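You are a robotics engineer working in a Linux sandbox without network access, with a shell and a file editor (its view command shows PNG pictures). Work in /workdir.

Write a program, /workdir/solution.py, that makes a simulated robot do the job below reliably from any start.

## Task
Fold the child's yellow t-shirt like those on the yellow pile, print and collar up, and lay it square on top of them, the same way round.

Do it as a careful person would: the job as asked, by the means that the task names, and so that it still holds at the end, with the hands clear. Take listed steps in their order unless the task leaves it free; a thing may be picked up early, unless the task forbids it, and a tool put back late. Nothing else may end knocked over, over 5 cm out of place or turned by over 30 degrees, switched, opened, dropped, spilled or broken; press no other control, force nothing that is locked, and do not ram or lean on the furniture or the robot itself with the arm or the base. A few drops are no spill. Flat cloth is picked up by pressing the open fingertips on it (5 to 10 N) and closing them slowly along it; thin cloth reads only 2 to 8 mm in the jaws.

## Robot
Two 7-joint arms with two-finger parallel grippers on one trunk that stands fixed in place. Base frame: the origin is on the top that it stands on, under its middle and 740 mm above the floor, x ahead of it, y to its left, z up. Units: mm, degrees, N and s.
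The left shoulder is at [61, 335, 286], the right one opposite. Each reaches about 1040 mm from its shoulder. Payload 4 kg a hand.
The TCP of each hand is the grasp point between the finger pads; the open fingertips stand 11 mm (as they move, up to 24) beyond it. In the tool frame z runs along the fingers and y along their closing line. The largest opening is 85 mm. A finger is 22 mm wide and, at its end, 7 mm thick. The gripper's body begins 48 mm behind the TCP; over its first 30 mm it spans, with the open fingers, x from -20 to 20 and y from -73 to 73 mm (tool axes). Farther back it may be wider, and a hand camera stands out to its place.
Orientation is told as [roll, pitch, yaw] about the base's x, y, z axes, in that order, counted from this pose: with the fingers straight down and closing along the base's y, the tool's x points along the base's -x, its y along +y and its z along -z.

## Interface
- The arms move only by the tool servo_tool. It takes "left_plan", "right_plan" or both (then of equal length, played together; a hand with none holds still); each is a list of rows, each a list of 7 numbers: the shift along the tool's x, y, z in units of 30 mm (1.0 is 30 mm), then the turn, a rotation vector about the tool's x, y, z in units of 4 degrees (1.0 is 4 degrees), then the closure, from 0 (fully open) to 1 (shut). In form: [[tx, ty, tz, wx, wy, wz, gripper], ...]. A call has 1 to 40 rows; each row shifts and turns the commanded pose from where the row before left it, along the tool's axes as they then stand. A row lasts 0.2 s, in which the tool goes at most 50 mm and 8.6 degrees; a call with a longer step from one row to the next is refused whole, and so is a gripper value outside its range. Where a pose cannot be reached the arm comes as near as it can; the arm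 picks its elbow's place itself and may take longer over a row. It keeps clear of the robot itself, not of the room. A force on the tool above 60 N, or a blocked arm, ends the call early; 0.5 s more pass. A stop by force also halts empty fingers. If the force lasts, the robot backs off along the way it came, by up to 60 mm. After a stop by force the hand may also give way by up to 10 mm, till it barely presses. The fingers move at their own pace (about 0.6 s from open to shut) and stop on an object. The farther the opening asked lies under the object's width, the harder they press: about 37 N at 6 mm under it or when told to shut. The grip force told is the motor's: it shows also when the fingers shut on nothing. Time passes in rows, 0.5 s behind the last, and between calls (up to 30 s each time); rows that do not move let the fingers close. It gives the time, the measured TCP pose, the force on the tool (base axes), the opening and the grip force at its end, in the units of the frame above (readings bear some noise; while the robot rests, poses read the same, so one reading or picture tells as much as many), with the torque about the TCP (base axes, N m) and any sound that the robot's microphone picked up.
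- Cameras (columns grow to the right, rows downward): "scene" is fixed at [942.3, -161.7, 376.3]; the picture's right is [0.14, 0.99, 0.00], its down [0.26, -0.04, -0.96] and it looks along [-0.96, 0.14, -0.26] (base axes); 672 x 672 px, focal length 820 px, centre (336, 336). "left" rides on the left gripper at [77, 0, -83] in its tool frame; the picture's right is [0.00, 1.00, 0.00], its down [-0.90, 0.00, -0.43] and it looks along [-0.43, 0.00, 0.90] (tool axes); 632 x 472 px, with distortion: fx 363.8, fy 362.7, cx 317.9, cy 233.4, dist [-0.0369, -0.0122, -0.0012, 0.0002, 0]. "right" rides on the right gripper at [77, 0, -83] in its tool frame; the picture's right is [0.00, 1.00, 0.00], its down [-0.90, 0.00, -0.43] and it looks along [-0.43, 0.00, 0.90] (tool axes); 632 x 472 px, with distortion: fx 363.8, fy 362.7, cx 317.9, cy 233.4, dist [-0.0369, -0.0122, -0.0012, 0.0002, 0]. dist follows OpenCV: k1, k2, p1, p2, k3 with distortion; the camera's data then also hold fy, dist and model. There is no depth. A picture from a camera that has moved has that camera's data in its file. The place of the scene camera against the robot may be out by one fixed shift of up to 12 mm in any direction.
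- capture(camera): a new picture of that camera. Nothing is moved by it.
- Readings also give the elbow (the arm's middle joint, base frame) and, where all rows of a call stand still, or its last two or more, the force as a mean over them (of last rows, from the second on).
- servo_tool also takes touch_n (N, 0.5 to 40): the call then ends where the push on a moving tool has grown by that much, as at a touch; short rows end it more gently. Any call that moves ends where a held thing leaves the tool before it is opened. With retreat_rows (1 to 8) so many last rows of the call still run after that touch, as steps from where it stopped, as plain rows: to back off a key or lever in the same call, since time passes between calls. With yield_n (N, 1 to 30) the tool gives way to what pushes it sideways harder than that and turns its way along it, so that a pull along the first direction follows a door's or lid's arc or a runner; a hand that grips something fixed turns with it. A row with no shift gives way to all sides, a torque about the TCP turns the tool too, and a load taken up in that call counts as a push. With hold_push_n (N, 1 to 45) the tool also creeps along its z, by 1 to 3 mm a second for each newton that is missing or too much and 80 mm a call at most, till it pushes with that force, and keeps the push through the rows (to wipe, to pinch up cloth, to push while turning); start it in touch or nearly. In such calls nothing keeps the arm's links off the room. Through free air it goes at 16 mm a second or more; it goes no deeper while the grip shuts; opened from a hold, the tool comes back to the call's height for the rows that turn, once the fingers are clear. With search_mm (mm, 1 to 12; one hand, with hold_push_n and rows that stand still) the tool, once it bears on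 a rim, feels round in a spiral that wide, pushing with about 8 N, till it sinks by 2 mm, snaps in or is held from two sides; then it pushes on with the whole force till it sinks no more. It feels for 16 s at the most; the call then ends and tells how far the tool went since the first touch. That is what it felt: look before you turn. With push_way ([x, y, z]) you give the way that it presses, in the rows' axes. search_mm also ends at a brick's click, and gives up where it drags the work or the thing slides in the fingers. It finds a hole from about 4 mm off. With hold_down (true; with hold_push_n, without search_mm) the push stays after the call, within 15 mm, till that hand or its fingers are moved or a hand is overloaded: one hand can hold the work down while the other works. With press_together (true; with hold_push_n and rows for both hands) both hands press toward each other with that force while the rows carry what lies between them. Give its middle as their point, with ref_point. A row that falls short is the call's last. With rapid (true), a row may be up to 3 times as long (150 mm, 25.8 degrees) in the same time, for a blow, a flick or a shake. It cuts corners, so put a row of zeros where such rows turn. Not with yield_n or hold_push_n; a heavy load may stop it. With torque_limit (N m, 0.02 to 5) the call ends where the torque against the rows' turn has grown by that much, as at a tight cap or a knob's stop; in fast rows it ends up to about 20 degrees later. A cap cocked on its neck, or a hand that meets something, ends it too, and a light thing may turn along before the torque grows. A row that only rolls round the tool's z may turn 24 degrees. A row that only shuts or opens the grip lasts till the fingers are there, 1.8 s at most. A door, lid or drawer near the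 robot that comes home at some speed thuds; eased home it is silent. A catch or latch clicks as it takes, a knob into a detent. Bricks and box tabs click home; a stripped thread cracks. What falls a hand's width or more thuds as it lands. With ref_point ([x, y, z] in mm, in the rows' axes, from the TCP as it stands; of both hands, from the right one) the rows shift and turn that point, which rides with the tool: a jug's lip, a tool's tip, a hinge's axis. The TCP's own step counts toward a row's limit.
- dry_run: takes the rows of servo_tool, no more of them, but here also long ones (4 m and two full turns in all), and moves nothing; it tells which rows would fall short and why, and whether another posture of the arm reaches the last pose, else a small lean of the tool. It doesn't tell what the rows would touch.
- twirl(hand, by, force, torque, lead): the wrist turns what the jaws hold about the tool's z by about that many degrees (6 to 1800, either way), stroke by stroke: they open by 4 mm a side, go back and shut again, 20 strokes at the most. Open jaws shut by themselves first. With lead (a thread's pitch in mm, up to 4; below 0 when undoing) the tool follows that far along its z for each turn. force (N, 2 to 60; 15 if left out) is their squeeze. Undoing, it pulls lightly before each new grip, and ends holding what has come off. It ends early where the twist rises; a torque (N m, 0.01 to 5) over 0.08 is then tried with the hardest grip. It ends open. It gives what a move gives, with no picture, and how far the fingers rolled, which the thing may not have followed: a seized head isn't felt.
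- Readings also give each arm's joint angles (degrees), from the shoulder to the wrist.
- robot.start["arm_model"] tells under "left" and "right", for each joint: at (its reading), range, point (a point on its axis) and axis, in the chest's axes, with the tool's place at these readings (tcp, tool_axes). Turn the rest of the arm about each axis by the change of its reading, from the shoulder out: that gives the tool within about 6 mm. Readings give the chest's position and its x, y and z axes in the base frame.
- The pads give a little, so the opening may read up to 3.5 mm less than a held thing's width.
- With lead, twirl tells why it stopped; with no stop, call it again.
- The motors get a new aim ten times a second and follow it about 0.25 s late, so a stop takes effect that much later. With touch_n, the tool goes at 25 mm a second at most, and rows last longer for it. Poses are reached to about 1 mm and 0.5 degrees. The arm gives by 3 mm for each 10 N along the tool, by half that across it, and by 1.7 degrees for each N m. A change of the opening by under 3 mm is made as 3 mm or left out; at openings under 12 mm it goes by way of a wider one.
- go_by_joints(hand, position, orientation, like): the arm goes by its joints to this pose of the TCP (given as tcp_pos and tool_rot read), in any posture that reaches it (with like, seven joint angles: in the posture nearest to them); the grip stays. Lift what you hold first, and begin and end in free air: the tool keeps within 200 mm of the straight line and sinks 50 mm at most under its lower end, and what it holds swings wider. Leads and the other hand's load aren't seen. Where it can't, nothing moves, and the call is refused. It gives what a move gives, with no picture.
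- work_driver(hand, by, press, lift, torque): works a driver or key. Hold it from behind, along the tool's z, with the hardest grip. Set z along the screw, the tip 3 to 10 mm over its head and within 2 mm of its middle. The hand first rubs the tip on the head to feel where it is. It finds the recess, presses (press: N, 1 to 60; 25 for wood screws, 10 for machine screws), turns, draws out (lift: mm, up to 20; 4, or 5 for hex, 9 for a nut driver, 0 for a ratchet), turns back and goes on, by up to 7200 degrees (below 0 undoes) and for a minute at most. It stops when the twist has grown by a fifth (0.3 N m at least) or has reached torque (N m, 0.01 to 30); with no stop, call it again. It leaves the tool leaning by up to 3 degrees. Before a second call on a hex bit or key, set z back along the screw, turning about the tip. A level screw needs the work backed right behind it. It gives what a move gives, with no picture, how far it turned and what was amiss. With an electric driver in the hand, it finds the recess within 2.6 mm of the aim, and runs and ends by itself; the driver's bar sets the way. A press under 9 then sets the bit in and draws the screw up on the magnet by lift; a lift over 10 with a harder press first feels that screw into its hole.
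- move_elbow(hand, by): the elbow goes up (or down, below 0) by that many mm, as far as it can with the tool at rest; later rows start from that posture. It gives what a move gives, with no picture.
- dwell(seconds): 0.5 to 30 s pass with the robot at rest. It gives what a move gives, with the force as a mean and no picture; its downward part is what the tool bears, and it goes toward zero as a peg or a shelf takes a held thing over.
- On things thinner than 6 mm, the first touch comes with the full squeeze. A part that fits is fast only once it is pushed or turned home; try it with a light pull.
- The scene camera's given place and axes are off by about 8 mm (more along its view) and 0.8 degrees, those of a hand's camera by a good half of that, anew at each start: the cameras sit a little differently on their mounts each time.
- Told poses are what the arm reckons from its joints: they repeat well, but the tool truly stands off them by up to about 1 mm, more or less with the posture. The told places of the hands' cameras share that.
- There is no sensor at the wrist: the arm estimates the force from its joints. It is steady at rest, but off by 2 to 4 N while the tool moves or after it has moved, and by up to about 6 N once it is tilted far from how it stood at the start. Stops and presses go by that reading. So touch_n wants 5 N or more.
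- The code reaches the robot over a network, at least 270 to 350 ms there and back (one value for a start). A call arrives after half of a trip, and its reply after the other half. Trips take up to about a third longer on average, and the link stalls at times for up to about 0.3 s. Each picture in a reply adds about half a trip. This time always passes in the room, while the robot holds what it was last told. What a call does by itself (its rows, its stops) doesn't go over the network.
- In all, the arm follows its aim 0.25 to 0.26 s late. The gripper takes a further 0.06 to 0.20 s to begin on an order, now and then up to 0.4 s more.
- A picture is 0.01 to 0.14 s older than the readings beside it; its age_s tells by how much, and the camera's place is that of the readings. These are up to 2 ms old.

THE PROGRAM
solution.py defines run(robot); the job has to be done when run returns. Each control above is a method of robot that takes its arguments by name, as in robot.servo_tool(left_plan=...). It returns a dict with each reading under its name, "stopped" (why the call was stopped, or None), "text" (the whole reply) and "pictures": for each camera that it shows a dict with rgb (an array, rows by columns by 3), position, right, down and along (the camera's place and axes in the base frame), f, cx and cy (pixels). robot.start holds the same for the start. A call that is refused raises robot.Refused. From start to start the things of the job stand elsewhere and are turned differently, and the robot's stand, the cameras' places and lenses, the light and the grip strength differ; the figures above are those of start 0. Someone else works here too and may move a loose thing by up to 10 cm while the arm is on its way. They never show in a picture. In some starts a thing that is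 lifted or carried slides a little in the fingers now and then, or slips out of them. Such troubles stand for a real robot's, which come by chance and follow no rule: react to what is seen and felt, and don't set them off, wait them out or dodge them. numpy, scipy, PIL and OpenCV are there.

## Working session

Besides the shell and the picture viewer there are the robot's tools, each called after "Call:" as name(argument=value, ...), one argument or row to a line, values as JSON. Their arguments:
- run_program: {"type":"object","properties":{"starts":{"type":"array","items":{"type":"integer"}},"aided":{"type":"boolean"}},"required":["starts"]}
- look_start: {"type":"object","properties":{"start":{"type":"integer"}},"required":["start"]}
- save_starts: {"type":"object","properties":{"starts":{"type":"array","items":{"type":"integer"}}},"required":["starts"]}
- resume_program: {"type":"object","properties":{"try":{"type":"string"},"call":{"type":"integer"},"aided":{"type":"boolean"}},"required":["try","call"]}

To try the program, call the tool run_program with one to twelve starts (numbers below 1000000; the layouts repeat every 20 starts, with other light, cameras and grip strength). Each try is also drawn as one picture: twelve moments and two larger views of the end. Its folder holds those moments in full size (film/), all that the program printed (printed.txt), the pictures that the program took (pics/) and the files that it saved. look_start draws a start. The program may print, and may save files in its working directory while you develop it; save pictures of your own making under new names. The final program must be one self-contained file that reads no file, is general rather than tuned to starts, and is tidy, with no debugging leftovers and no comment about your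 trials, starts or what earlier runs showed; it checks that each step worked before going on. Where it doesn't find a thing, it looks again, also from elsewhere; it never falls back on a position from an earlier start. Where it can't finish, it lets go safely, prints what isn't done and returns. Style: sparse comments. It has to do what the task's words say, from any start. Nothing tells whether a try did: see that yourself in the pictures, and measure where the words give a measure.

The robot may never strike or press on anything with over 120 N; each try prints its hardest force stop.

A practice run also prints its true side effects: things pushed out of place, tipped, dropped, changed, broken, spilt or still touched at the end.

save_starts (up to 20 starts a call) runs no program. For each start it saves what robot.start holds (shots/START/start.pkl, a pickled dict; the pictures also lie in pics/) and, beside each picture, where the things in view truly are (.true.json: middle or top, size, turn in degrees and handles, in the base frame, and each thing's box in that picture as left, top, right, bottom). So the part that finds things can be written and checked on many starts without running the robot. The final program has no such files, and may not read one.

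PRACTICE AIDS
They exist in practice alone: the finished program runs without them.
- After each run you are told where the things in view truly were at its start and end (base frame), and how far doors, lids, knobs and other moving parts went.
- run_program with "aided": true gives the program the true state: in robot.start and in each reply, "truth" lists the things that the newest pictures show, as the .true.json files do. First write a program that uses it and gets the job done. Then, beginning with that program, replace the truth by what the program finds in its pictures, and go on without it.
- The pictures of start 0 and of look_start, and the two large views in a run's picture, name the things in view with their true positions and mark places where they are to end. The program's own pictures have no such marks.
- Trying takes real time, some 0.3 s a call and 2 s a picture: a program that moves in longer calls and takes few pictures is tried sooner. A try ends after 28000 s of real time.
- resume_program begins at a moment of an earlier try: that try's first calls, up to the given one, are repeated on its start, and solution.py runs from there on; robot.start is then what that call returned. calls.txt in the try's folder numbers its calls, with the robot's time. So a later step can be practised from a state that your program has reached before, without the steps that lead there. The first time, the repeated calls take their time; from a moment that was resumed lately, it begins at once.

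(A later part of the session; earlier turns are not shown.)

View /workdir/v/sheet0.jpg

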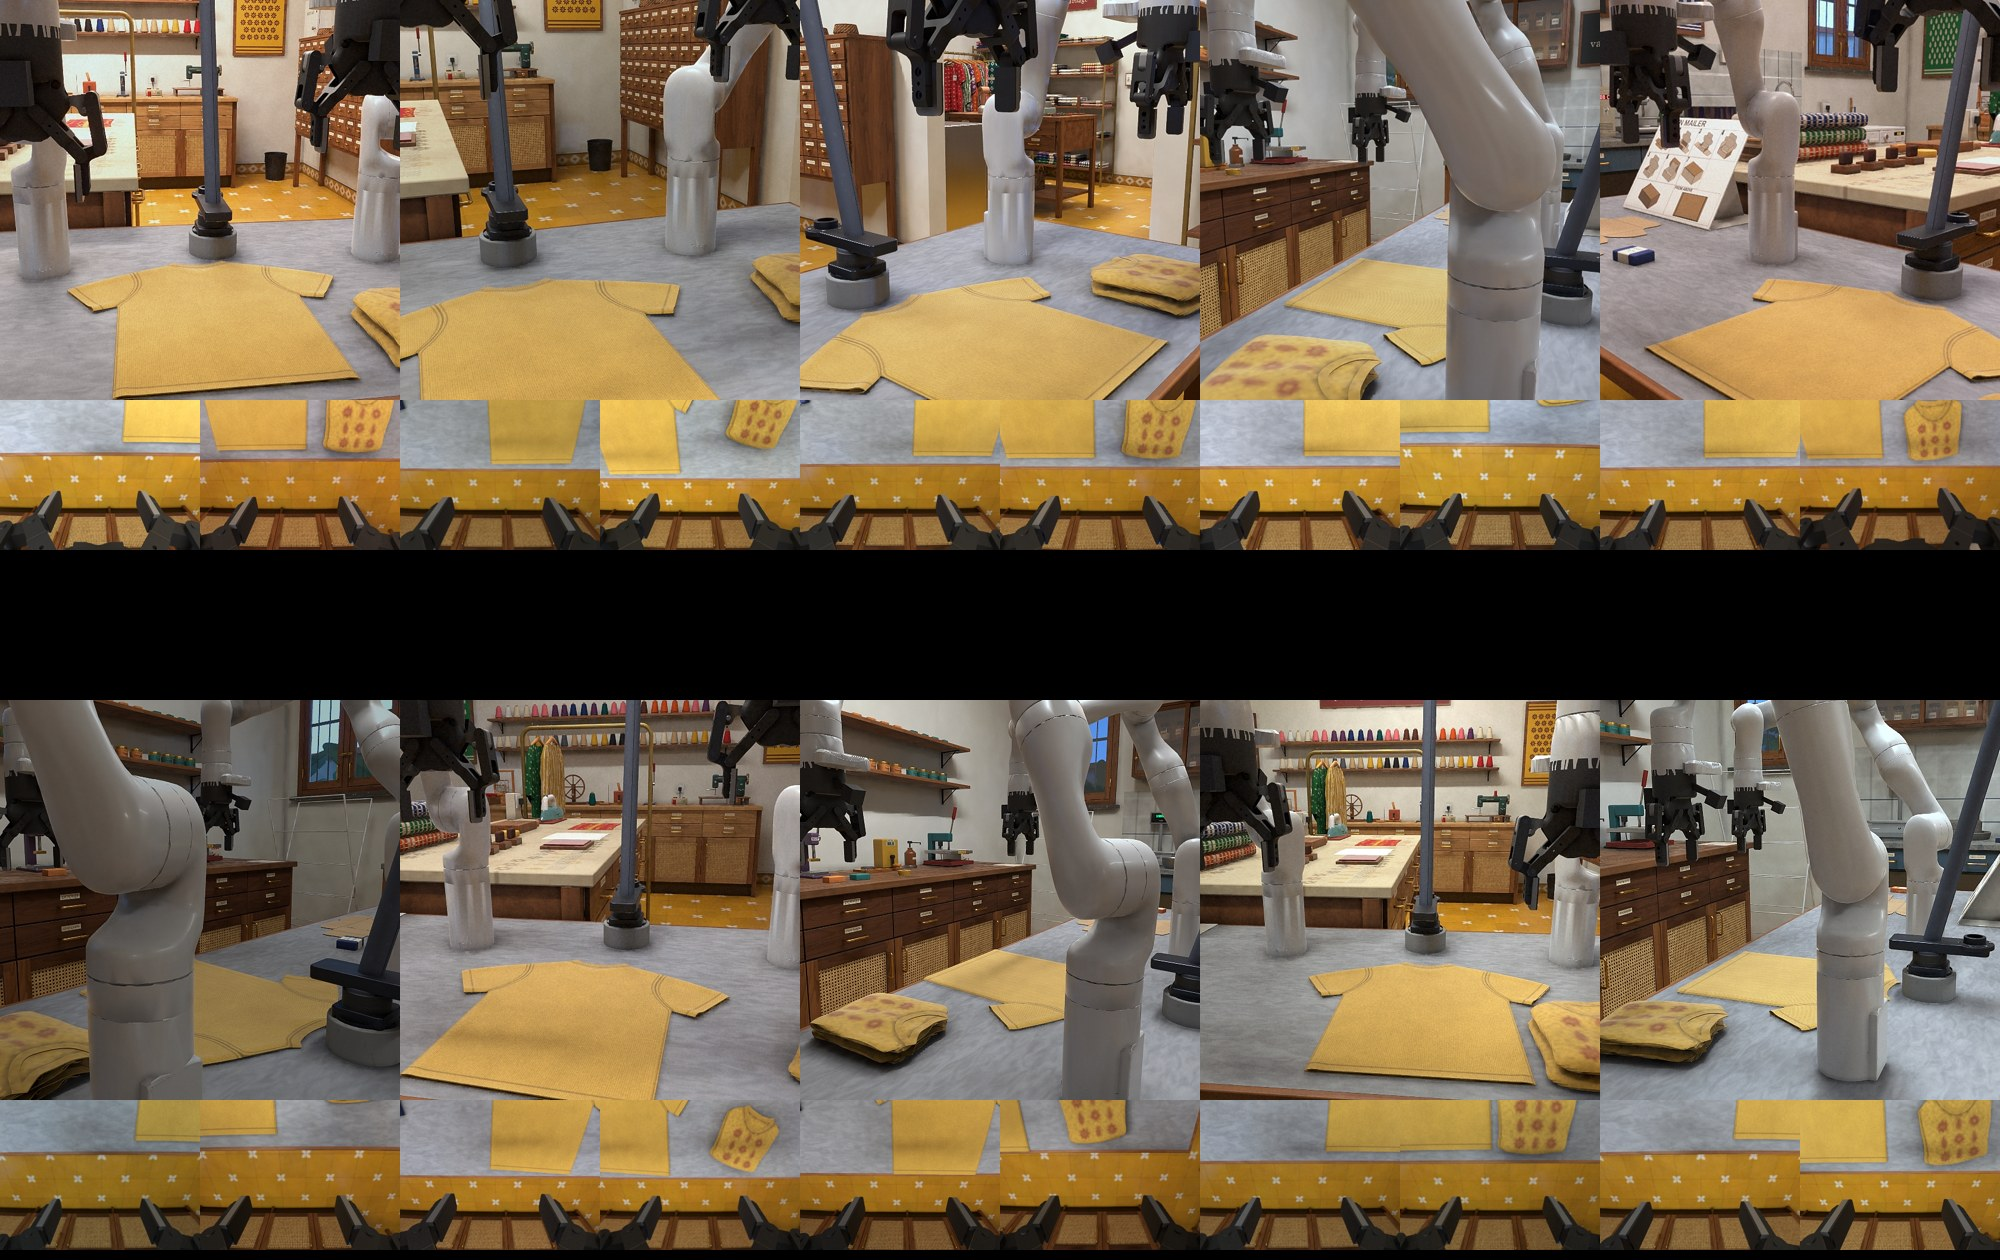

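View /workdir/v/sheet1.jpg

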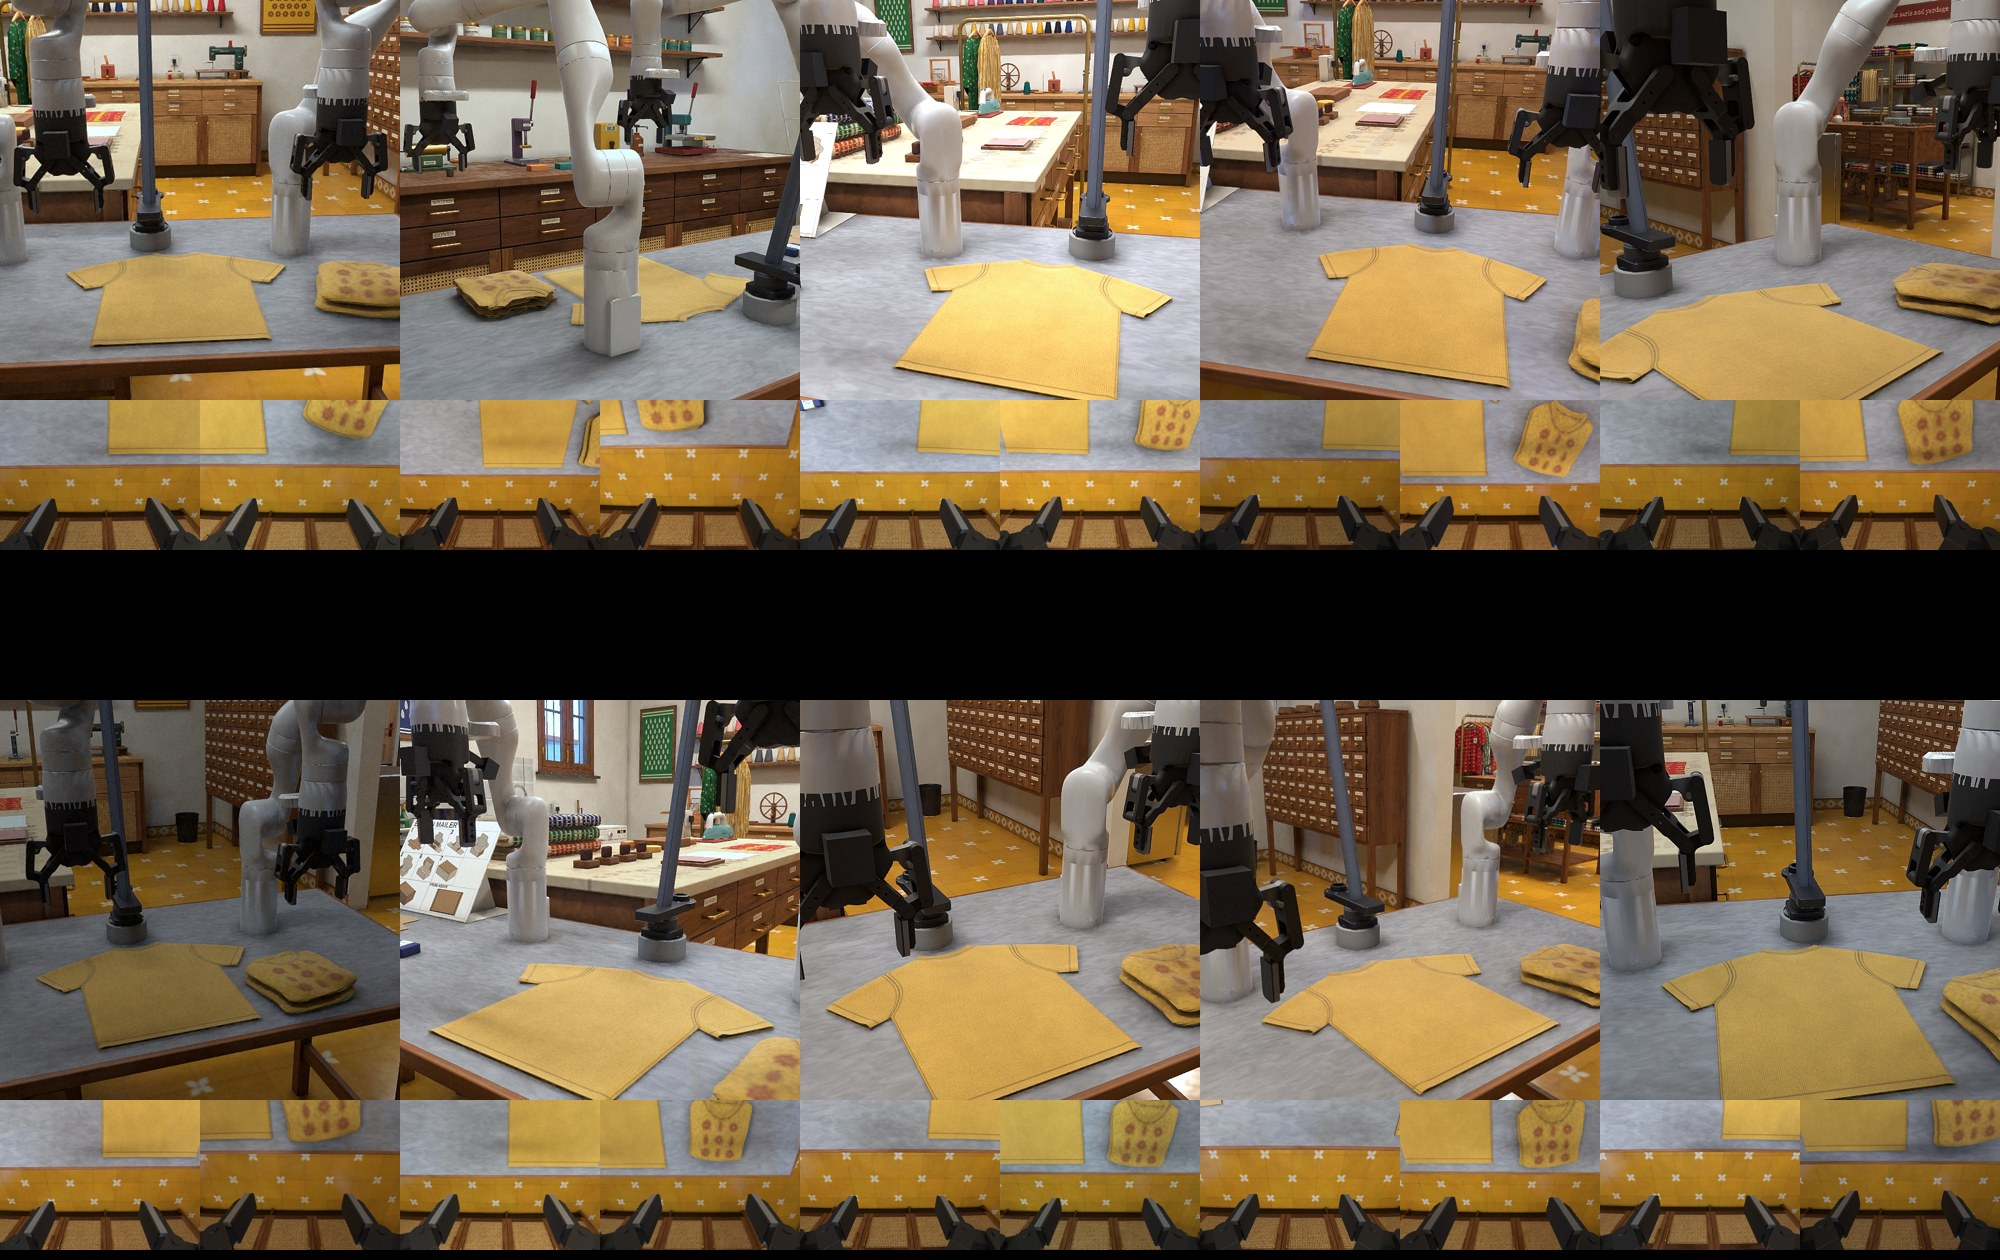

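```bash
cd /workdir; mkdir -p dev; cat > dev/lib0.py <<'EOF'
import time
import numpy as np, cv2
from scipy.spatial.transform import Rotation as Rot, Slerp
DOWN = np.diag([-1.0, 1.0, -1.0])
HANDS = ("left", "right")

def rot(yaw=0, pitch=0, roll=0):
    return Rot.from_euler("xyz", [roll, pitch, yaw], degrees=True).as_matrix() @ DOWN

def closure(w):
    return float(np.clip(1 - w / 85.0, 0, 1))

class Arms:
    def __init__(s, robot):
        s.robot = robot
        s.last = robot.start
        s.grip = {h: (1.0 if robot.start[h + "_gripper_width"] < 10 else closure(robot.start[h + "_gripper_width"])) for h in HANDS}
        s.t0 = time.time()
    def pos(s, h): return np.array(s.last[h + "_tcp_pos"], float)
    def rot(s, h):
        r, p, y = s.last[h + "_tool_rot"]
        return rot(y, p, r)
    def rows(s, h, poses):
        p, R = s.pos(h), s.rot(h)
        out = []
        for q, Q, g in poses:
            out.append([*(R.T @ (q - p) / 30), *(Rot.from_matrix(R.T @ Q).as_rotvec(degrees=True) / 4), float(g)])
            p, R = q, Q
        return out
    def play(s, paths, **kw):
        n = len(next(iter(paths.values())))
        rows = {h: s.rows(h, paths[h]) for h in paths}
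        for i in range(0, n, 40):
            s.last = s.robot.servo_tool(**{h + "_plan": rows[h][i:i + 40] for h in paths}, **kw)
            if s.last["stopped"]: break
        for h in paths: s.grip[h] = paths[h][-1][2]
        return s.last
    def path(s, ways, step=40, turn=8, hold=0):
        """ways: hand -> list of (pos, R, grip); None keeps."""
        cur = {h: (s.pos(h), s.rot(h), s.grip[h]) for h in ways}
        out = {h: [] for h in ways}
        for k in range(len(next(iter(ways.values())))):
            nxt = {}
            for h in ways:
                w = list(ways[h][k]) + [None] * 3
                nxt[h] = tuple(c if v is None else np.array(v, float) for c, v in zip(cur[h], w))
            n = 1
            for h in ways:
                d = np.linalg.norm(nxt[h][0] - cur[h][0])
                a = np.degrees(Rot.from_matrix(cur[h][1].T @ nxt[h][1]).magnitude())
                n = max(n, int(np.ceil(d / step)), int(np.ceil(a / turn)))
            for h in ways:
                rv = Rot.from_matrix(cur[h][1].T @ nxt[h][1]).as_rotvec()
                for i in range(1, n + 1):
                    t = i / n
                    out[h].append((cur[h][0] + t * (nxt[h][0] - cur[h][0]), cur[h][1] @ Rot.from_rotvec(rv * t).as_matrix(), float(cur[h][2] + t * (nxt[h][2] - cur[h][2]))))
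            cur = nxt
        for h in ways: out[h] += [out[h][-1]] * hold
        return out
    def move(s, ways, step=40, turn=8, hold=0, **kw):
        return s.play(s.path(ways, step, turn, hold), **kw)
    def fingers(s, goal, n=1, hold=0, **kw):
        paths = {h: [(s.pos(h), s.rot(h), s.grip[h] + (g - s.grip[h]) * min(i, n) / n) for i in range(1, n + hold + 1)] for h, g in goal.items()}
        return s.play(paths, **kw)
    def say(s, tag):
        r = s.last
        print(f"[{tag}] t={r['t']} wall={time.time()-s.t0:.0f} stop={r['stopped']}")
        for h in HANDS:
            print("   ", h, r[h+"_tcp_pos"], r[h+"_tool_rot"], "F", r[h+"_wrist_force"], "w", r[h+"_gripper_width"], r[h+"_grip_force"], "J", r[h+"_joint angles"])
        if r.get("truth"): print("   truth", [t for t in r["truth"] if t["name"] == "yellow t-shirt"])
    def shot(s, cam):
        r = s.robot.capture(camera=cam)
        return r["pictures"][cam]
EOF
cat > dev/e1.py <<'EOF'
def run(robot):
    A = Arms(robot)
    print(list(robot.start.keys()))
    A.move({"left": [([400, 330, 400], rot(0, 25))], "right": [([340, -60, 440], rot(0, 25))]})
    A.say("look"); print(A.last["text"]); print(A.last.get("pictures", {}).keys())
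    A.shot("left"); A.shot("right"); A.say("shot")
    A.move({"left": [([440, 256, 170], rot(0, 25))], "right": [([330, -200, 170], rot(0, 25))]})
    A.say("look")
    A.shot("left"); A.shot("right"); A.shot("scene"); A.say("shot")
    A.move({"right": [([330, -330, 100], rot(0, 0))]})
    A.move({"right": [([330, -330, 30], rot(0, 0), closure(40))]})
    A.say("above")
    A.move({"right": [([330, -330, 0],)]}, step=3, touch_n=6)
    A.say("touch"); print(A.last["text"])
    A.fingers({"right": closure(40)}, 5, hold_push_n=7)
    A.say("press"); print(A.last["text"])
    A.fingers({"right": 1}, 10, hold_push_n=7)
    A.say("shut"); print(A.last["text"])
    A.move({"right": [([330, -330, 100],)]})
    A.say("up")
EOF
cat dev/lib0.py dev/e1.py > solution.py
```

```text
(no output)
```

Call:
run_program(
  starts=[0],
  aided=true,
)

```text
start 0: the program ran to its end; ended at 25 s after 13 calls; force stops 0; side effects: none; picture: runs/003_start0/film.png
truly, at the start (base frame, mm): yellow t-shirt middle [255.0, -40.0, 2.0], its own corners (two of the hem, then the upper outer ends) [[460.0, 111.0, 2.0], [460.0, -191.0, 3.0], [154.0, -270.0, 3.0], [154.0, 190.0, 3.0]], the middle of its top edge [75.0, -40.0, 2.0], 100% lying open; folded yellow t-shirt middle [367.0, 256.0, 30.0], turned 89.0 degrees; folded yellow t-shirt middle [372.0, 250.0, 10.0], turned 86.0 degrees
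truly, at the end (base frame, mm): yellow t-shirt middle [255.0, -40.0, 2.0], its own corners (two of the hem, then the upper outer ends) [[460.0, 111.0, 2.0], [460.0, -191.0, 3.0], [154.0, -270.0, 3.0], [154.0, 190.0, 3.0]], the middle of its top edge [75.0, -40.0, 2.0], 100% lying open; folded yellow t-shirt middle [367.0, 256.0, 30.0], turned 89.0 degrees; folded yellow t-shirt middle [372.0, 250.0, 10.0], turned 86.0 degrees
.0]
right_wrist_force: [2.5, -0.3, 4.8]
right_mean force: [1.84, -0.11, 6.76]
right_torque: [0.23, 0.37, 0.02]
right_gripper_width: 40.1
right_grip_force: 0.6
right_joint angles: [-14.6, 33.9, -19.4, 138.8, 52.2, 13.9, 126.9]
right_elbow: [284.1, -394.1, 636.0]
right joints allow a turn about the tool's z of: [360.0, -70.0]
chest position: [-0.1, 0.3, 285.7]
chest axes: [[1.0, 0.0, 0.0001], [0.0, 1.0, -0.0001], [-0.0001, 0.0001, 1.0]]
[shut] t=23.4 wall=38 stop=None
    left [440.4, 255.7, 170.5] [0.2, 25.1, 0.0] F [-0.5, 0.8, 1.0] w 85.1 0.1 J [-5.0, 39.3, -22.3, 85.3, 7.6, 82.3, 161.7]
    right [330.6, -329.8, 23.7] [-0.3, 0.0, -0.2] F [-1.2, -0.3, 7.0] w 0.0 1.2 J [-15.1, 33.8, -20.2, 138.7, 51.7, 14.6, 127.1]
   truth [{'name': 'yellow t-shirt', 'centre': [255.0, -40.0, 2.0], 'corners': [[460.0, 111.0, 2.0], [154.0, 190.0, 3.0], [154.0, -270.0, 3.0], [460.0, -191.0, 3.0]], 'top_z': 8.0, 'own_corners': [[460.0, 111.0, 2.0], [460.0, -191.0, 3.0], [154.0, -270.0, 3.0], [154.0, 190.0, 3.0]], 'lies_open': 1.0, 'neck': [75.0, -40.0, 2.0]}]
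t: 23.4
left_tcp_pos: [440.4, 255.7, 170.5]
left_tool_rot: [0.2, 25.1, 0.0]
left_wrist_force: [-0.5, 0.8, 1.0]
left_mean force: [-0.62, 0.88, 0.88]
left_torque: [0.12, -0.05, 0.18]
left_gripper_width: 85.1
left_grip_force: 0.1
left_joint angles: [-5.0, 39.3, -22.3, 85.3, 7.6, 82.3, 161.7]
left_elbow: [323.1, 358.9, 612.9]
right_tcp_pos: [330.6, -329.8, 23.7]
right_tool_rot: [-0.3, 0.0, -0.2]
right_wrist_force: [-1.2, -0.3, 7.0]
right_mean force: [-0.26, 1.42, 7.11]
right_torque: [0.28, -0.12, 0.01]
right_gripper_width: 0.0
right_grip_force: 1.2
right_joint angles: [-15.1, 33.8, -20.2, 138.7, 51.7, 14.6, 127.1]
right_elbow: [283.0, -396.0, 637.0]
right joints allow a turn about the tool's z of: [360.0, -70.0]
chest position: [-0.1, 0.3, 285.7]
chest axes: [[1.0, 0.0, 0.0001], [0.0, 1.0, -0.0001], [-0.0001, 0.0001, 1.0]]
[up] t=24.7 wall=41 stop=None
    left [440.4, 255.7, 170.3] [0.2, 25.2, 0.0] F [-0.6, 1.0, 0.8] w 85.1 0.0 J [-5.0, 39.4, -22.3, 85.3, 7.5, 82.4, 161.7]
    right [329.5, -330.4, 97.3] [-0.4, -0.2, -0.1] F [0.5, 0.1, -1.8] w 0.0 0.3 J [-34.3, 23.9, -43.7, 134.5, 32.9, 31.9, 144.2]
   truth [{'name': 'yellow t-shirt', 'centre': [255.0, -40.0, 2.0], 'corners': [[460.0, 111.0, 2.0], [154.0, 190.0, 3.0], [154.0, -270.0, 3.0], [460.0, -191.0, 3.0]], 'top_z': 8.0, 'own_corners': [[460.0, 111.0, 2.0], [460.0, -191.0, 3.0], [154.0, -270.0, 3.0], [154.0, 190.0, 3.0]], 'lies_open': 1.0, 'neck': [75.0, -40.0, 2.0]}]
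```

```bash
cd /workdir/runs/003_start0; ls -R . ; cat calls.txt; grep -v truth printed.txt | cut -c1-200
```

```text
.:
calls.txt
film
film.png
pics
printed.txt
solution.py

./film:
00_0s.png
01_0s.png
02_6s.png
03_6s.png
04_7s.png
05_7s.png
06_14s.png
07_14s.png
08_23s.png
09_23s.png
10_25s.png
11_25s.png

./pics:
000_left.json
000_left.png
000_right.json
000_right.png
000_scene.json
000_scene.png
002_left.json
002_left.png
003_right.json
003_right.png
006_left.json
006_left.png
007_right.json
007_right.png
008_scene.json
008_scene.png
1 2.5 s servo_tool
2 2.9 s capture
3 3.3 s capture
4 6.0 s servo_tool
5 6.3 s capture
6 6.8 s capture
7 7.3 s capture
8 9.0 s servo_tool
9 10.3 s servo_tool
10 12.1 s servo_tool
11 14.0 s servo_tool
12 23.4 s servo_tool
13 24.7 s servo_tool
[look] t=2.5 wall=3 stop=None
    left [399.8, 330.2, 399.8] [0.0, 25.1, 0.0] F [0.1, -0.1, -1.3] w 85.1 0.1 J [-14.2, 23.7, -23.4, 66.8, 5.8, 116.2, 171.9]
    right [342.3, -63.8, 437.5] [0.3, 24.2, 0.2] F [1.1, 0.0, -2.2] w 85.1 0.0 J [10.5, 31.2, -47.9, 54.2, 2.7, 117.6, 124.4]
t: 2.5
left_tcp_pos: [399.8, 330.2, 399.8]
left_tool_rot: [0.0, 25.1, 0.0]
left_wrist_force: [0.1, -0.1, -1.3]
left_torque: [0.13, 0.2, -0.05]
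left_gripper_width: 85.1
left_grip_force: 0.1
left_joint angles: [-14.2, 23.7, -23.4, 66.8, 5.8, 116.2, 171.9]
left_elbow: [220.0, 377.1, 672.1]
right_tcp_pos: [342.3, -63.8, 437.5]
right_tool_rot: [0.3, 24.2, 0.2]
right_wrist_force: [1.1, 0.0, -2.2]
right_torque: [0.0, 0.24, -0.2]
right_gripper_width: 85.1
right_grip_force: 0.0
right_joint angles: [10.5, 31.2, -47.9, 54.2, 2.7, 117.6, 124.4]
right_elbow: [271.2, -298.0, 648.1]
right hand out of reach, approached as far as the arm can: row 8 (row 8: joint 6 at its end (1 is at the shoulder); short by 5.0 mm and 1.0 degrees)
left joints allow a turn about the tool's z of: [10.0, -360.0]
right joints allow a turn about the tool's z of: [310.0, -50.0]
chest position: [-0.1, 0.3, 285.7]
chest axes: [[1.0, 0.0001, 0.0], [-0.0001, 1.0, 0.0], [0.0, 0.0, 1.0]]
dict_keys([])
[shot] t=2.5 wall=7 stop=None
    left [399.8, 330.2, 399.8] [0.0, 25.1, 0.0] F [0.1, -0.1, -1.3] w 85.1 0.1 J [-14.2, 23.7, -23.4, 66.8, 5.8, 116.2, 171.9]
    right [342.3, -63.8, 437.5] [0.3, 24.2, 0.2] F [1.1, 0.0, -2.2] w 85.1 0.0 J [10.5, 31.2, -47.9, 54.2, 2.7, 117.6, 124.4]
[look] t=6.0 wall=11 stop=None
    left [440.6, 255.4, 170.1] [0.3, 25.3, 0.0] F [-0.9, 0.8, 0.9] w 85.1 0.1 J [-4.8, 39.5, -22.2, 85.1, 7.6, 82.6, 161.7]
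    right [328.4, -199.8, 169.6] [0.2, 25.2, 0.0] F [0.3, 1.9, 0.8] w 85.1 0.0 J [-12.5, 34.6, -45.0, 104.7, 11.2, 72.2, 142.7]
[shot] t=6.0 wall=18 stop=None
    left [440.6, 255.4, 170.1] [0.3, 25.3, 0.0] F [-0.9, 0.8, 0.9] w 85.1 0.1 J [-4.8, 39.5, -22.2, 85.1, 7.6, 82.6, 161.7]
    right [328.4, -199.8, 169.6] [0.2, 25.2, 0.0] F [0.3, 1.9, 0.8] w 85.1 0.0 J [-12.5, 34.6, -45.0, 104.7, 11.2, 72.2, 142.7]
[above] t=10.3 wall=21 stop=None
    left [440.4, 255.6, 170.5] [0.2, 25.1, 0.0] F [-0.6, 0.9, 0.8] w 85.1 0.0 J [-4.9, 39.3, -22.3, 85.3, 7.6, 82.3, 161.7]
    right [330.3, -330.2, 30.6] [-0.3, -0.1, 0.0] F [0.6, -0.2, 1.3] w 39.5 0.1 J [-16.9, 32.8, -22.5, 138.5, 49.8, 16.2, 129.1]
[touch] t=12.1 wall=23 stop=stopped in row 5 (right hand): the force on the tool changed by as much as was asked; the commanded pose now lies on the row's line, as far along as the tool got
    left [440.4, 255.7, 170.5] [0.2, 25.1, 0.0] F [-0.7, 0.8, 0.7] w 85.1 0.1 J [-5.0, 39.3, -22.3, 85.3, 7.6, 82.3, 161.7]
    right [330.8, -329.8, 22.6] [-0.4, -0.1, 0.0] F [1.1, 0.0, 0.9] w 40.1 0.7 J [-14.3, 33.9, -19.3, 138.8, 52.1, 14.0, 126.9]
t: 12.1
left_tcp_pos: [440.4, 255.7, 170.5]
left_tool_rot: [0.2, 25.1, 0.0]
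left_wrist_force: [-0.7, 0.8, 0.7]
left_torque: [0.13, -0.05, 0.17]
left_gripper_width: 85.1
left_grip_force: 0.1
left_joint angles: [-5.0, 39.3, -22.3, 85.3, 7.6, 82.3, 161.7]
left_elbow: [323.1, 358.9, 612.9]
right_tcp_pos: [330.8, -329.8, 22.6]
right_tool_rot: [-0.4, -0.1, 0.0]
right_wrist_force: [1.1, 0.0, 0.9]
right_torque: [0.12, 0.09, 0.11]
right_gripper_width: 40.1
right_grip_force: 0.7
right_joint angles: [-14.3, 33.9, -19.3, 138.8, 52.1, 14.0, 126.9]
right_elbow: [283.9, -393.0, 635.9]
right joints allow a turn about the tool's z of: [360.0, -70.0]
chest position: [-0.1, 0.3, 285.7]
chest axes: [[1.0, 0.0, 0.0], [0.0, 1.0, 0.0], [0.0, 0.0, 1.0]]
stopped in row 5 (right hand): the force on the tool changed by as much as was asked; the commanded pose now lies on the row's line, as far along as the tool got
[press] t=14.0 wall=26 stop=None
    left [440.4, 255.6, 170.4] [0.2, 25.1, 0.0] F [-0.5, 0.9, 0.9] w 85.1 0.1 J [-5.0, 39.3, -22.3, 85.3, 7.6, 82.3, 161.7]
    right [330.8, -329.9, 22.5] [-0.2, -0.2, 0.0] F [2.5, -0.3, 4.8] w 40.1 0.6 J [-14.6, 33.9, -19.4, 138.8, 52.2, 13.9, 126.9]
t: 14.0
left_tcp_pos: [440.4, 255.6, 170.4]
left_tool_rot: [0.2, 25.1, 0.0]
left_wrist_force: [-0.5, 0.9, 0.9]
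left_mean force: [-0.65, 0.9, 0.84]
left_torque: [0.12, -0.05, 0.17]
left_gripper_width: 85.1
left_grip_force: 0.1
left_joint angles: [-5.0, 39.3, -22.3, 85.3, 7.6, 82.3, 161.7]
left_elbow: [323.1, 358.9, 612.9]
right_tcp_pos: [330.8, -329.9, 22.5]
right_tool_rot: [-0.2, -0.2, 0.0]
right_wrist_force: [2.5, -0.3, 4.8]
right_mean force: [1.84, -0.11, 6.76]
right_torque: [0.23, 0.37, 0.02]
right_gripper_width: 40.1
right_grip_force: 0.6
right_joint angles: [-14.6, 33.9, -19.4, 138.8, 52.2, 13.9, 126.9]
right_elbow: [284.1, -394.1, 636.0]
right joints allow a turn about the tool's z of: [360.0, -70.0]
chest position: [-0.1, 0.3, 285.7]
chest axes: [[1.0, 0.0, 0.0001], [0.0, 1.0, -0.0001], [-0.0001, 0.0001, 1.0]]
[shut] t=23.4 wall=38 stop=None
    left [440.4, 255.7, 170.5] [0.2, 25.1, 0.0] F [-0.5, 0.8, 1.0] w 85.1 0.1 J [-5.0, 39.3, -22.3, 85.3, 7.6, 82.3, 161.7]
    right [330.6, -329.8, 23.7] [-0.3, 0.0, -0.2] F [-1.2, -0.3, 7.0] w 0.0 1.2 J [-15.1, 33.8, -20.2, 138.7, 51.7, 14.6, 127.1]
t: 23.4
left_tcp_pos: [440.4, 255.7, 170.5]
left_tool_rot: [0.2, 25.1, 0.0]
left_wrist_force: [-0.5, 0.8, 1.0]
left_mean force: [-0.62, 0.88, 0.88]
left_torque: [0.12, -0.05, 0.18]
left_gripper_width: 85.1
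left_grip_force: 0.1
left_joint angles: [-5.0, 39.3, -22.3, 85.3, 7.6, 82.3, 161.7]
left_elbow: [323.1, 358.9, 612.9]
right_tcp_pos: [330.6, -329.8, 23.7]
right_tool_rot: [-0.3, 0.0, -0.2]
right_wrist_force: [-1.2, -0.3, 7.0]
right_mean force: [-0.26, 1.42, 7.11]
right_torque: [0.28, -0.12, 0.01]
right_gripper_width: 0.0
right_grip_force: 1.2
right_joint angles: [-15.1, 33.8, -20.2, 138.7, 51.7, 14.6, 127.1]
right_elbow: [283.0, -396.0, 637.0]
right joints allow a turn about the tool's z of: [360.0, -70.0]
chest position: [-0.1, 0.3, 285.7]
chest axes: [[1.0, 0.0, 0.0001], [0.0, 1.0, -0.0001], [-0.0001, 0.0001, 1.0]]
[up] t=24.7 wall=41 stop=None
    left [440.4, 255.7, 170.3] [0.2, 25.2, 0.0] F [-0.6, 1.0, 0.8] w 85.1 0.0 J [-5.0, 39.4, -22.3, 85.3, 7.5, 82.4, 161.7]
    right [329.5, -330.4, 97.3] [-0.4, -0.2, -0.1] F [0.5, 0.1, -1.8] w 0.0 0.3 J [-34.3, 23.9, -43.7, 134.5, 32.9, 31.9, 144.2]
```

View /workdir/runs/003_start0/film.png

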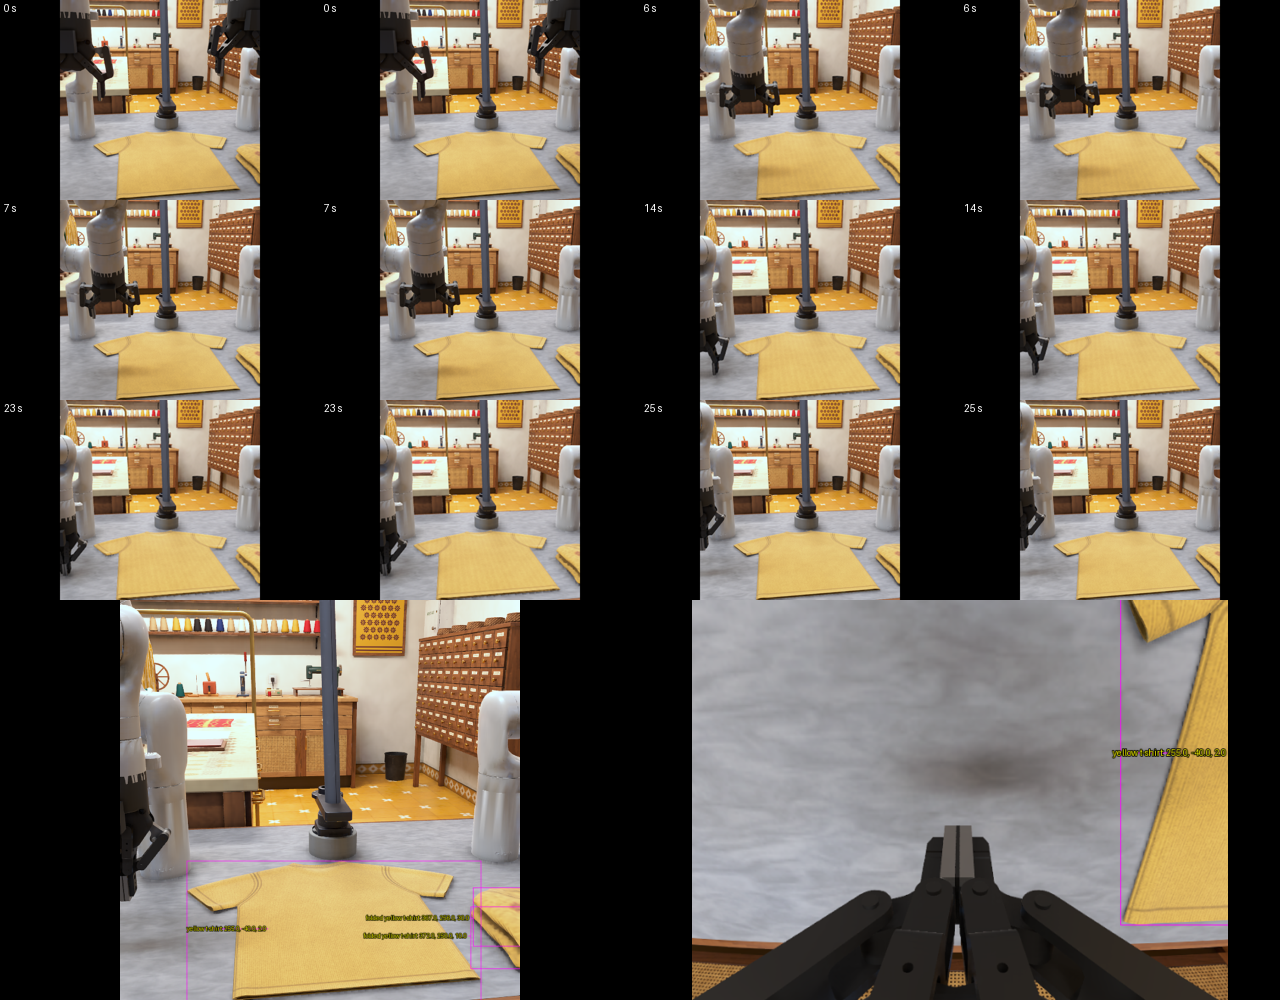

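```bash
cd /workdir; cat > dev/sheet.py <<'EOF'
import sys
from PIL import Image, ImageDraw
out=sys.argv[1]; cols=int(sys.argv[2]); w=int(sys.argv[3]); fs=sys.argv[4:]
ims=[Image.open(f).convert('RGB') for f in fs]
ims=[i.resize((w,int(i.height*w/i.width))) for i in ims]
rows=[ims[i:i+cols] for i in range(0,len(ims),cols)]
H=sum(max(i.height for i in r) for r in rows)
W=Image.new('RGB',(cols*w,H)); y=0;k=0
for r in rows:
    for j,i in enumerate(r):
        W.paste(i,(j*w,y)); d=ImageDraw.Draw(W); t=fs[k].split('/')[-1][:-4]; d.rectangle((j*w,y,j*w+6*len(t)+4,y+12),fill='black'); d.text((j*w+2,y),t,fill='white'); k+=1
    y+=max(i.height for i in r)
W.save(out,quality=88)
EOF
P=runs/003_start0/pics; python3 dev/sheet.py v/a.jpg 2 760 $P/003_right.png $P/002_left.png $P/007_right.png $P/006_left.png
```

```text
(no output)
```

View /workdir/v/a.jpg

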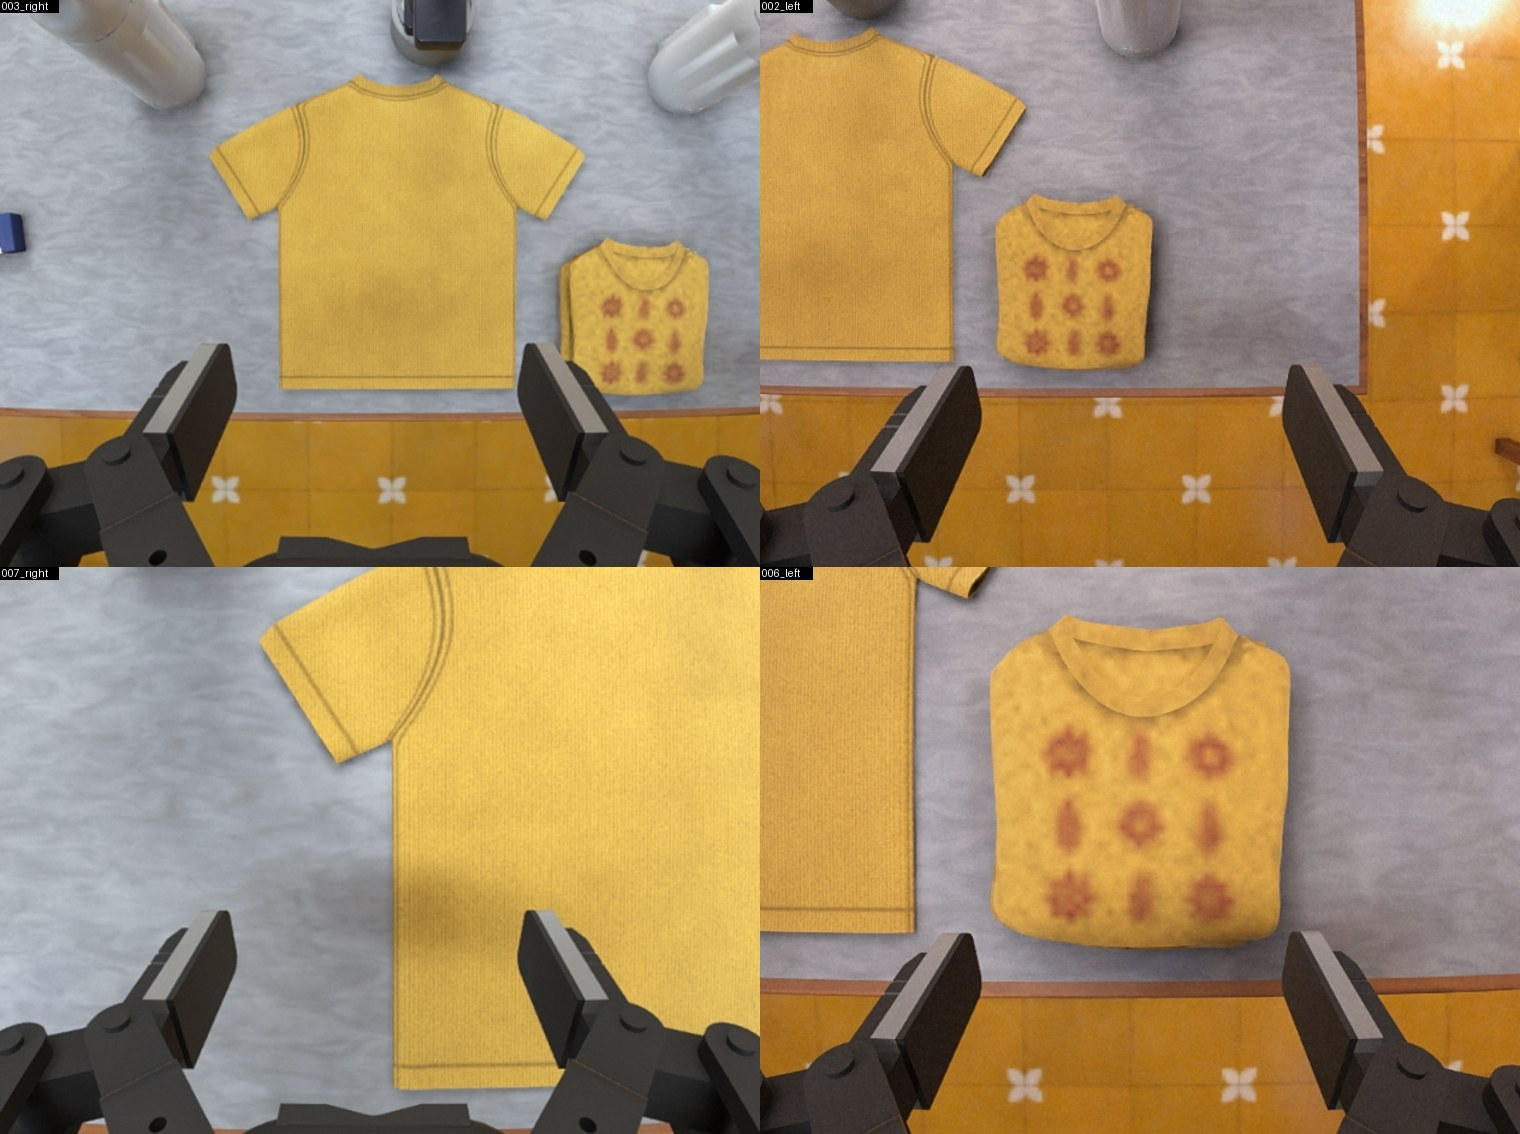

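```bash
cd /workdir; cat > dev/vis.py <<'EOF'
import numpy as np, cv2, json
def load(f):
    p=json.load(open(f[:-4]+'.json')); p={k:(np.array(v) if isinstance(v,list) else v) for k,v in p.items()}
    p['rgb']=cv2.imread(f)[:,:,::-1].copy(); return p
def project(p,P):
    d=np.asarray(P,float)-p['position']; z=d@p['along']; x=d@p['right']/z; y=d@p['down']/z
    k=p.get('dist',np.zeros(5)); r2=np.minimum(x*x+y*y,3); s=1+k[0]*r2+k[1]*r2**2+k[4]*r2**3
    xd=x*s+2*k[2]*x*y+k[3]*(r2+2*x*x); yd=y*s+k[2]*(r2+2*y*y)+2*k[3]*x*y
    u=p['f']*xd+p['cx']; v=p.get('fy',p['f'])*yd+p['cy']
    return np.stack([np.where(z>0,u,-1e4),v],-1)
def top(p,z=3,x0=0,x1=600,y0=-400,y1=600,s=1.0,grid=True):
    X,Y=np.meshgrid(np.arange(x0,x1,1/s),np.arange(y0,y1,1/s),indexing='ij')
    uv=project(p,np.stack([X,Y,np.full_like(X,z)],-1)).astype(np.float32)
    im=cv2.remap(p['rgb'],uv[...,0],uv[...,1],cv2.INTER_LINEAR)
    if grid:
        for x in range(int(np.ceil(x0/50))*50,int(x1),50):
            for y in range(int(np.ceil(y0/50))*50,int(y1),50):
                cv2.drawMarker(im,(int((y-y0)*s),int((x-x0)*s)),(0,0,255),cv2.MARKER_CROSS,5,1)
            cv2.putText(im,str(x),(0,int((x-x0)*s)+4),0,0.35,(255,0,0),1)
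        for y in range(int(np.ceil(y0/50))*50,int(y1),50): cv2.putText(im,str(y),(int((y-y0)*s)-10,10),0,0.35,(255,0,0),1)
    return im
EOF
python3 -c "
import sys; sys.path.insert(0,'dev')
from vis import *
p=load('runs/003_start0/pics/003_right.png')
im=top(p,3,-50,550,-400,400,1.6)
cv2.imwrite('v/a.jpg',im[:,:,::-1])
im=top(p,3,40,490,-300,220,1,False).astype(float)
m=((im[...,0]-im[...,2])>60).astype(np.uint8)
c=max(cv2.findContours(m,cv2.RETR_EXTERNAL,cv2.CHAIN_APPROX_NONE)[0],key=len)
print(cv2.approxPolyDP(c,2.5,True)[:,0,::-1]+[40,-300])
"
```

```text
[[ 160 -275]
 [ 171 -272]
 [ 240 -227]
 [ 227 -195]
 [ 231 -190]
 [ 452 -189]
 [ 452  103]
 [ 229  105]
 [ 227  109]
 [ 240  142]
 [ 167  189]
 [ 162  190]
 [ 154  184]
 [ 118  123]
 [  77   26]
 [  63    6]
 [  75  -20]
 [  77  -49]
 [  71  -77]
 [  62  -91]
 [  76 -110]
 [ 118 -209]]
```

View /workdir/v/a.jpg

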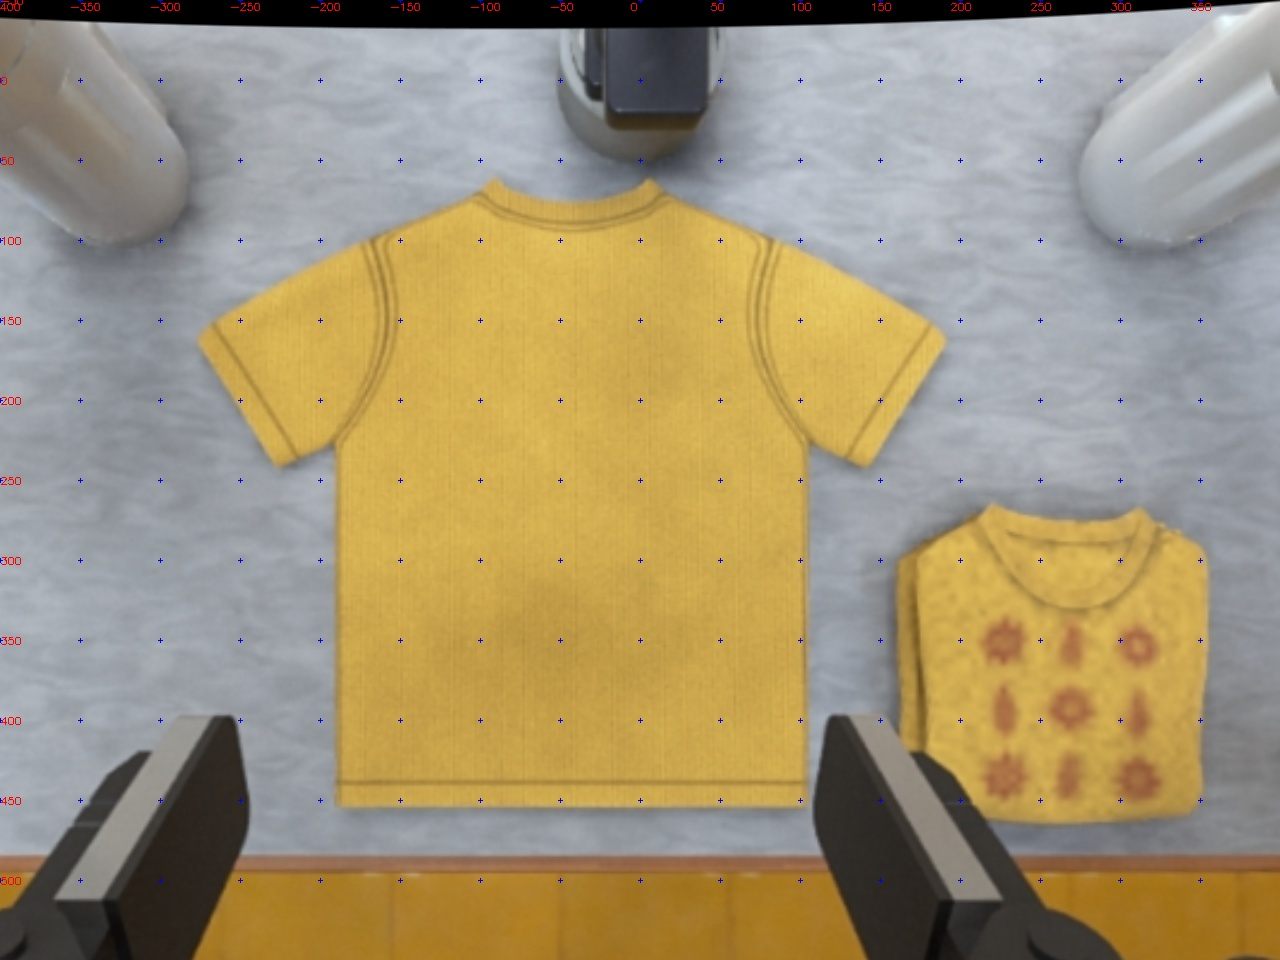

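```bash
cd /workdir; cat > dev/e2.py <<'EOF'
def run(robot):
    A = Arms(robot)
    g0 = closure(40)
    A.move({"right": [([440, -180, 100], rot(0, 0), g0)], "left": [([420, 40, 110], rot(90, -10), 0)]})
    A.move({"right": [([440, -180, 32],)]})
    A.move({"right": [([440, -180, 10],)]}, step=3, touch_n=6)
    A.say("touch")
    A.shot("right")
    A.fingers({"right": 1}, 4, hold_push_n=7)
    A.say("shut")
    A.shot("right"); A.shot("scene")
    A.move({"right": [([440, -165, 60],), ([440, -135, 80],)]}, step=15)
    A.say("up")
    A.shot("right"); A.shot("scene"); A.shot("left")
    A.move({"right": [([440, -105, 65],), ([440, -80, 38],)], "left": [([420, 80, 110],), ([420, 110, 110],)]}, step=15)
    A.say("over")
    A.shot("right"); A.shot("scene")
    A.fingers({"right": closure(30)}, 1)
    A.move({"right": [([440, -70, 120],)]}, step=20)
    A.say("off")
    A.shot("right"); A.shot("scene")
EOF
cat dev/lib0.py dev/e2.py > solution.py
```

```text
(no output)
```

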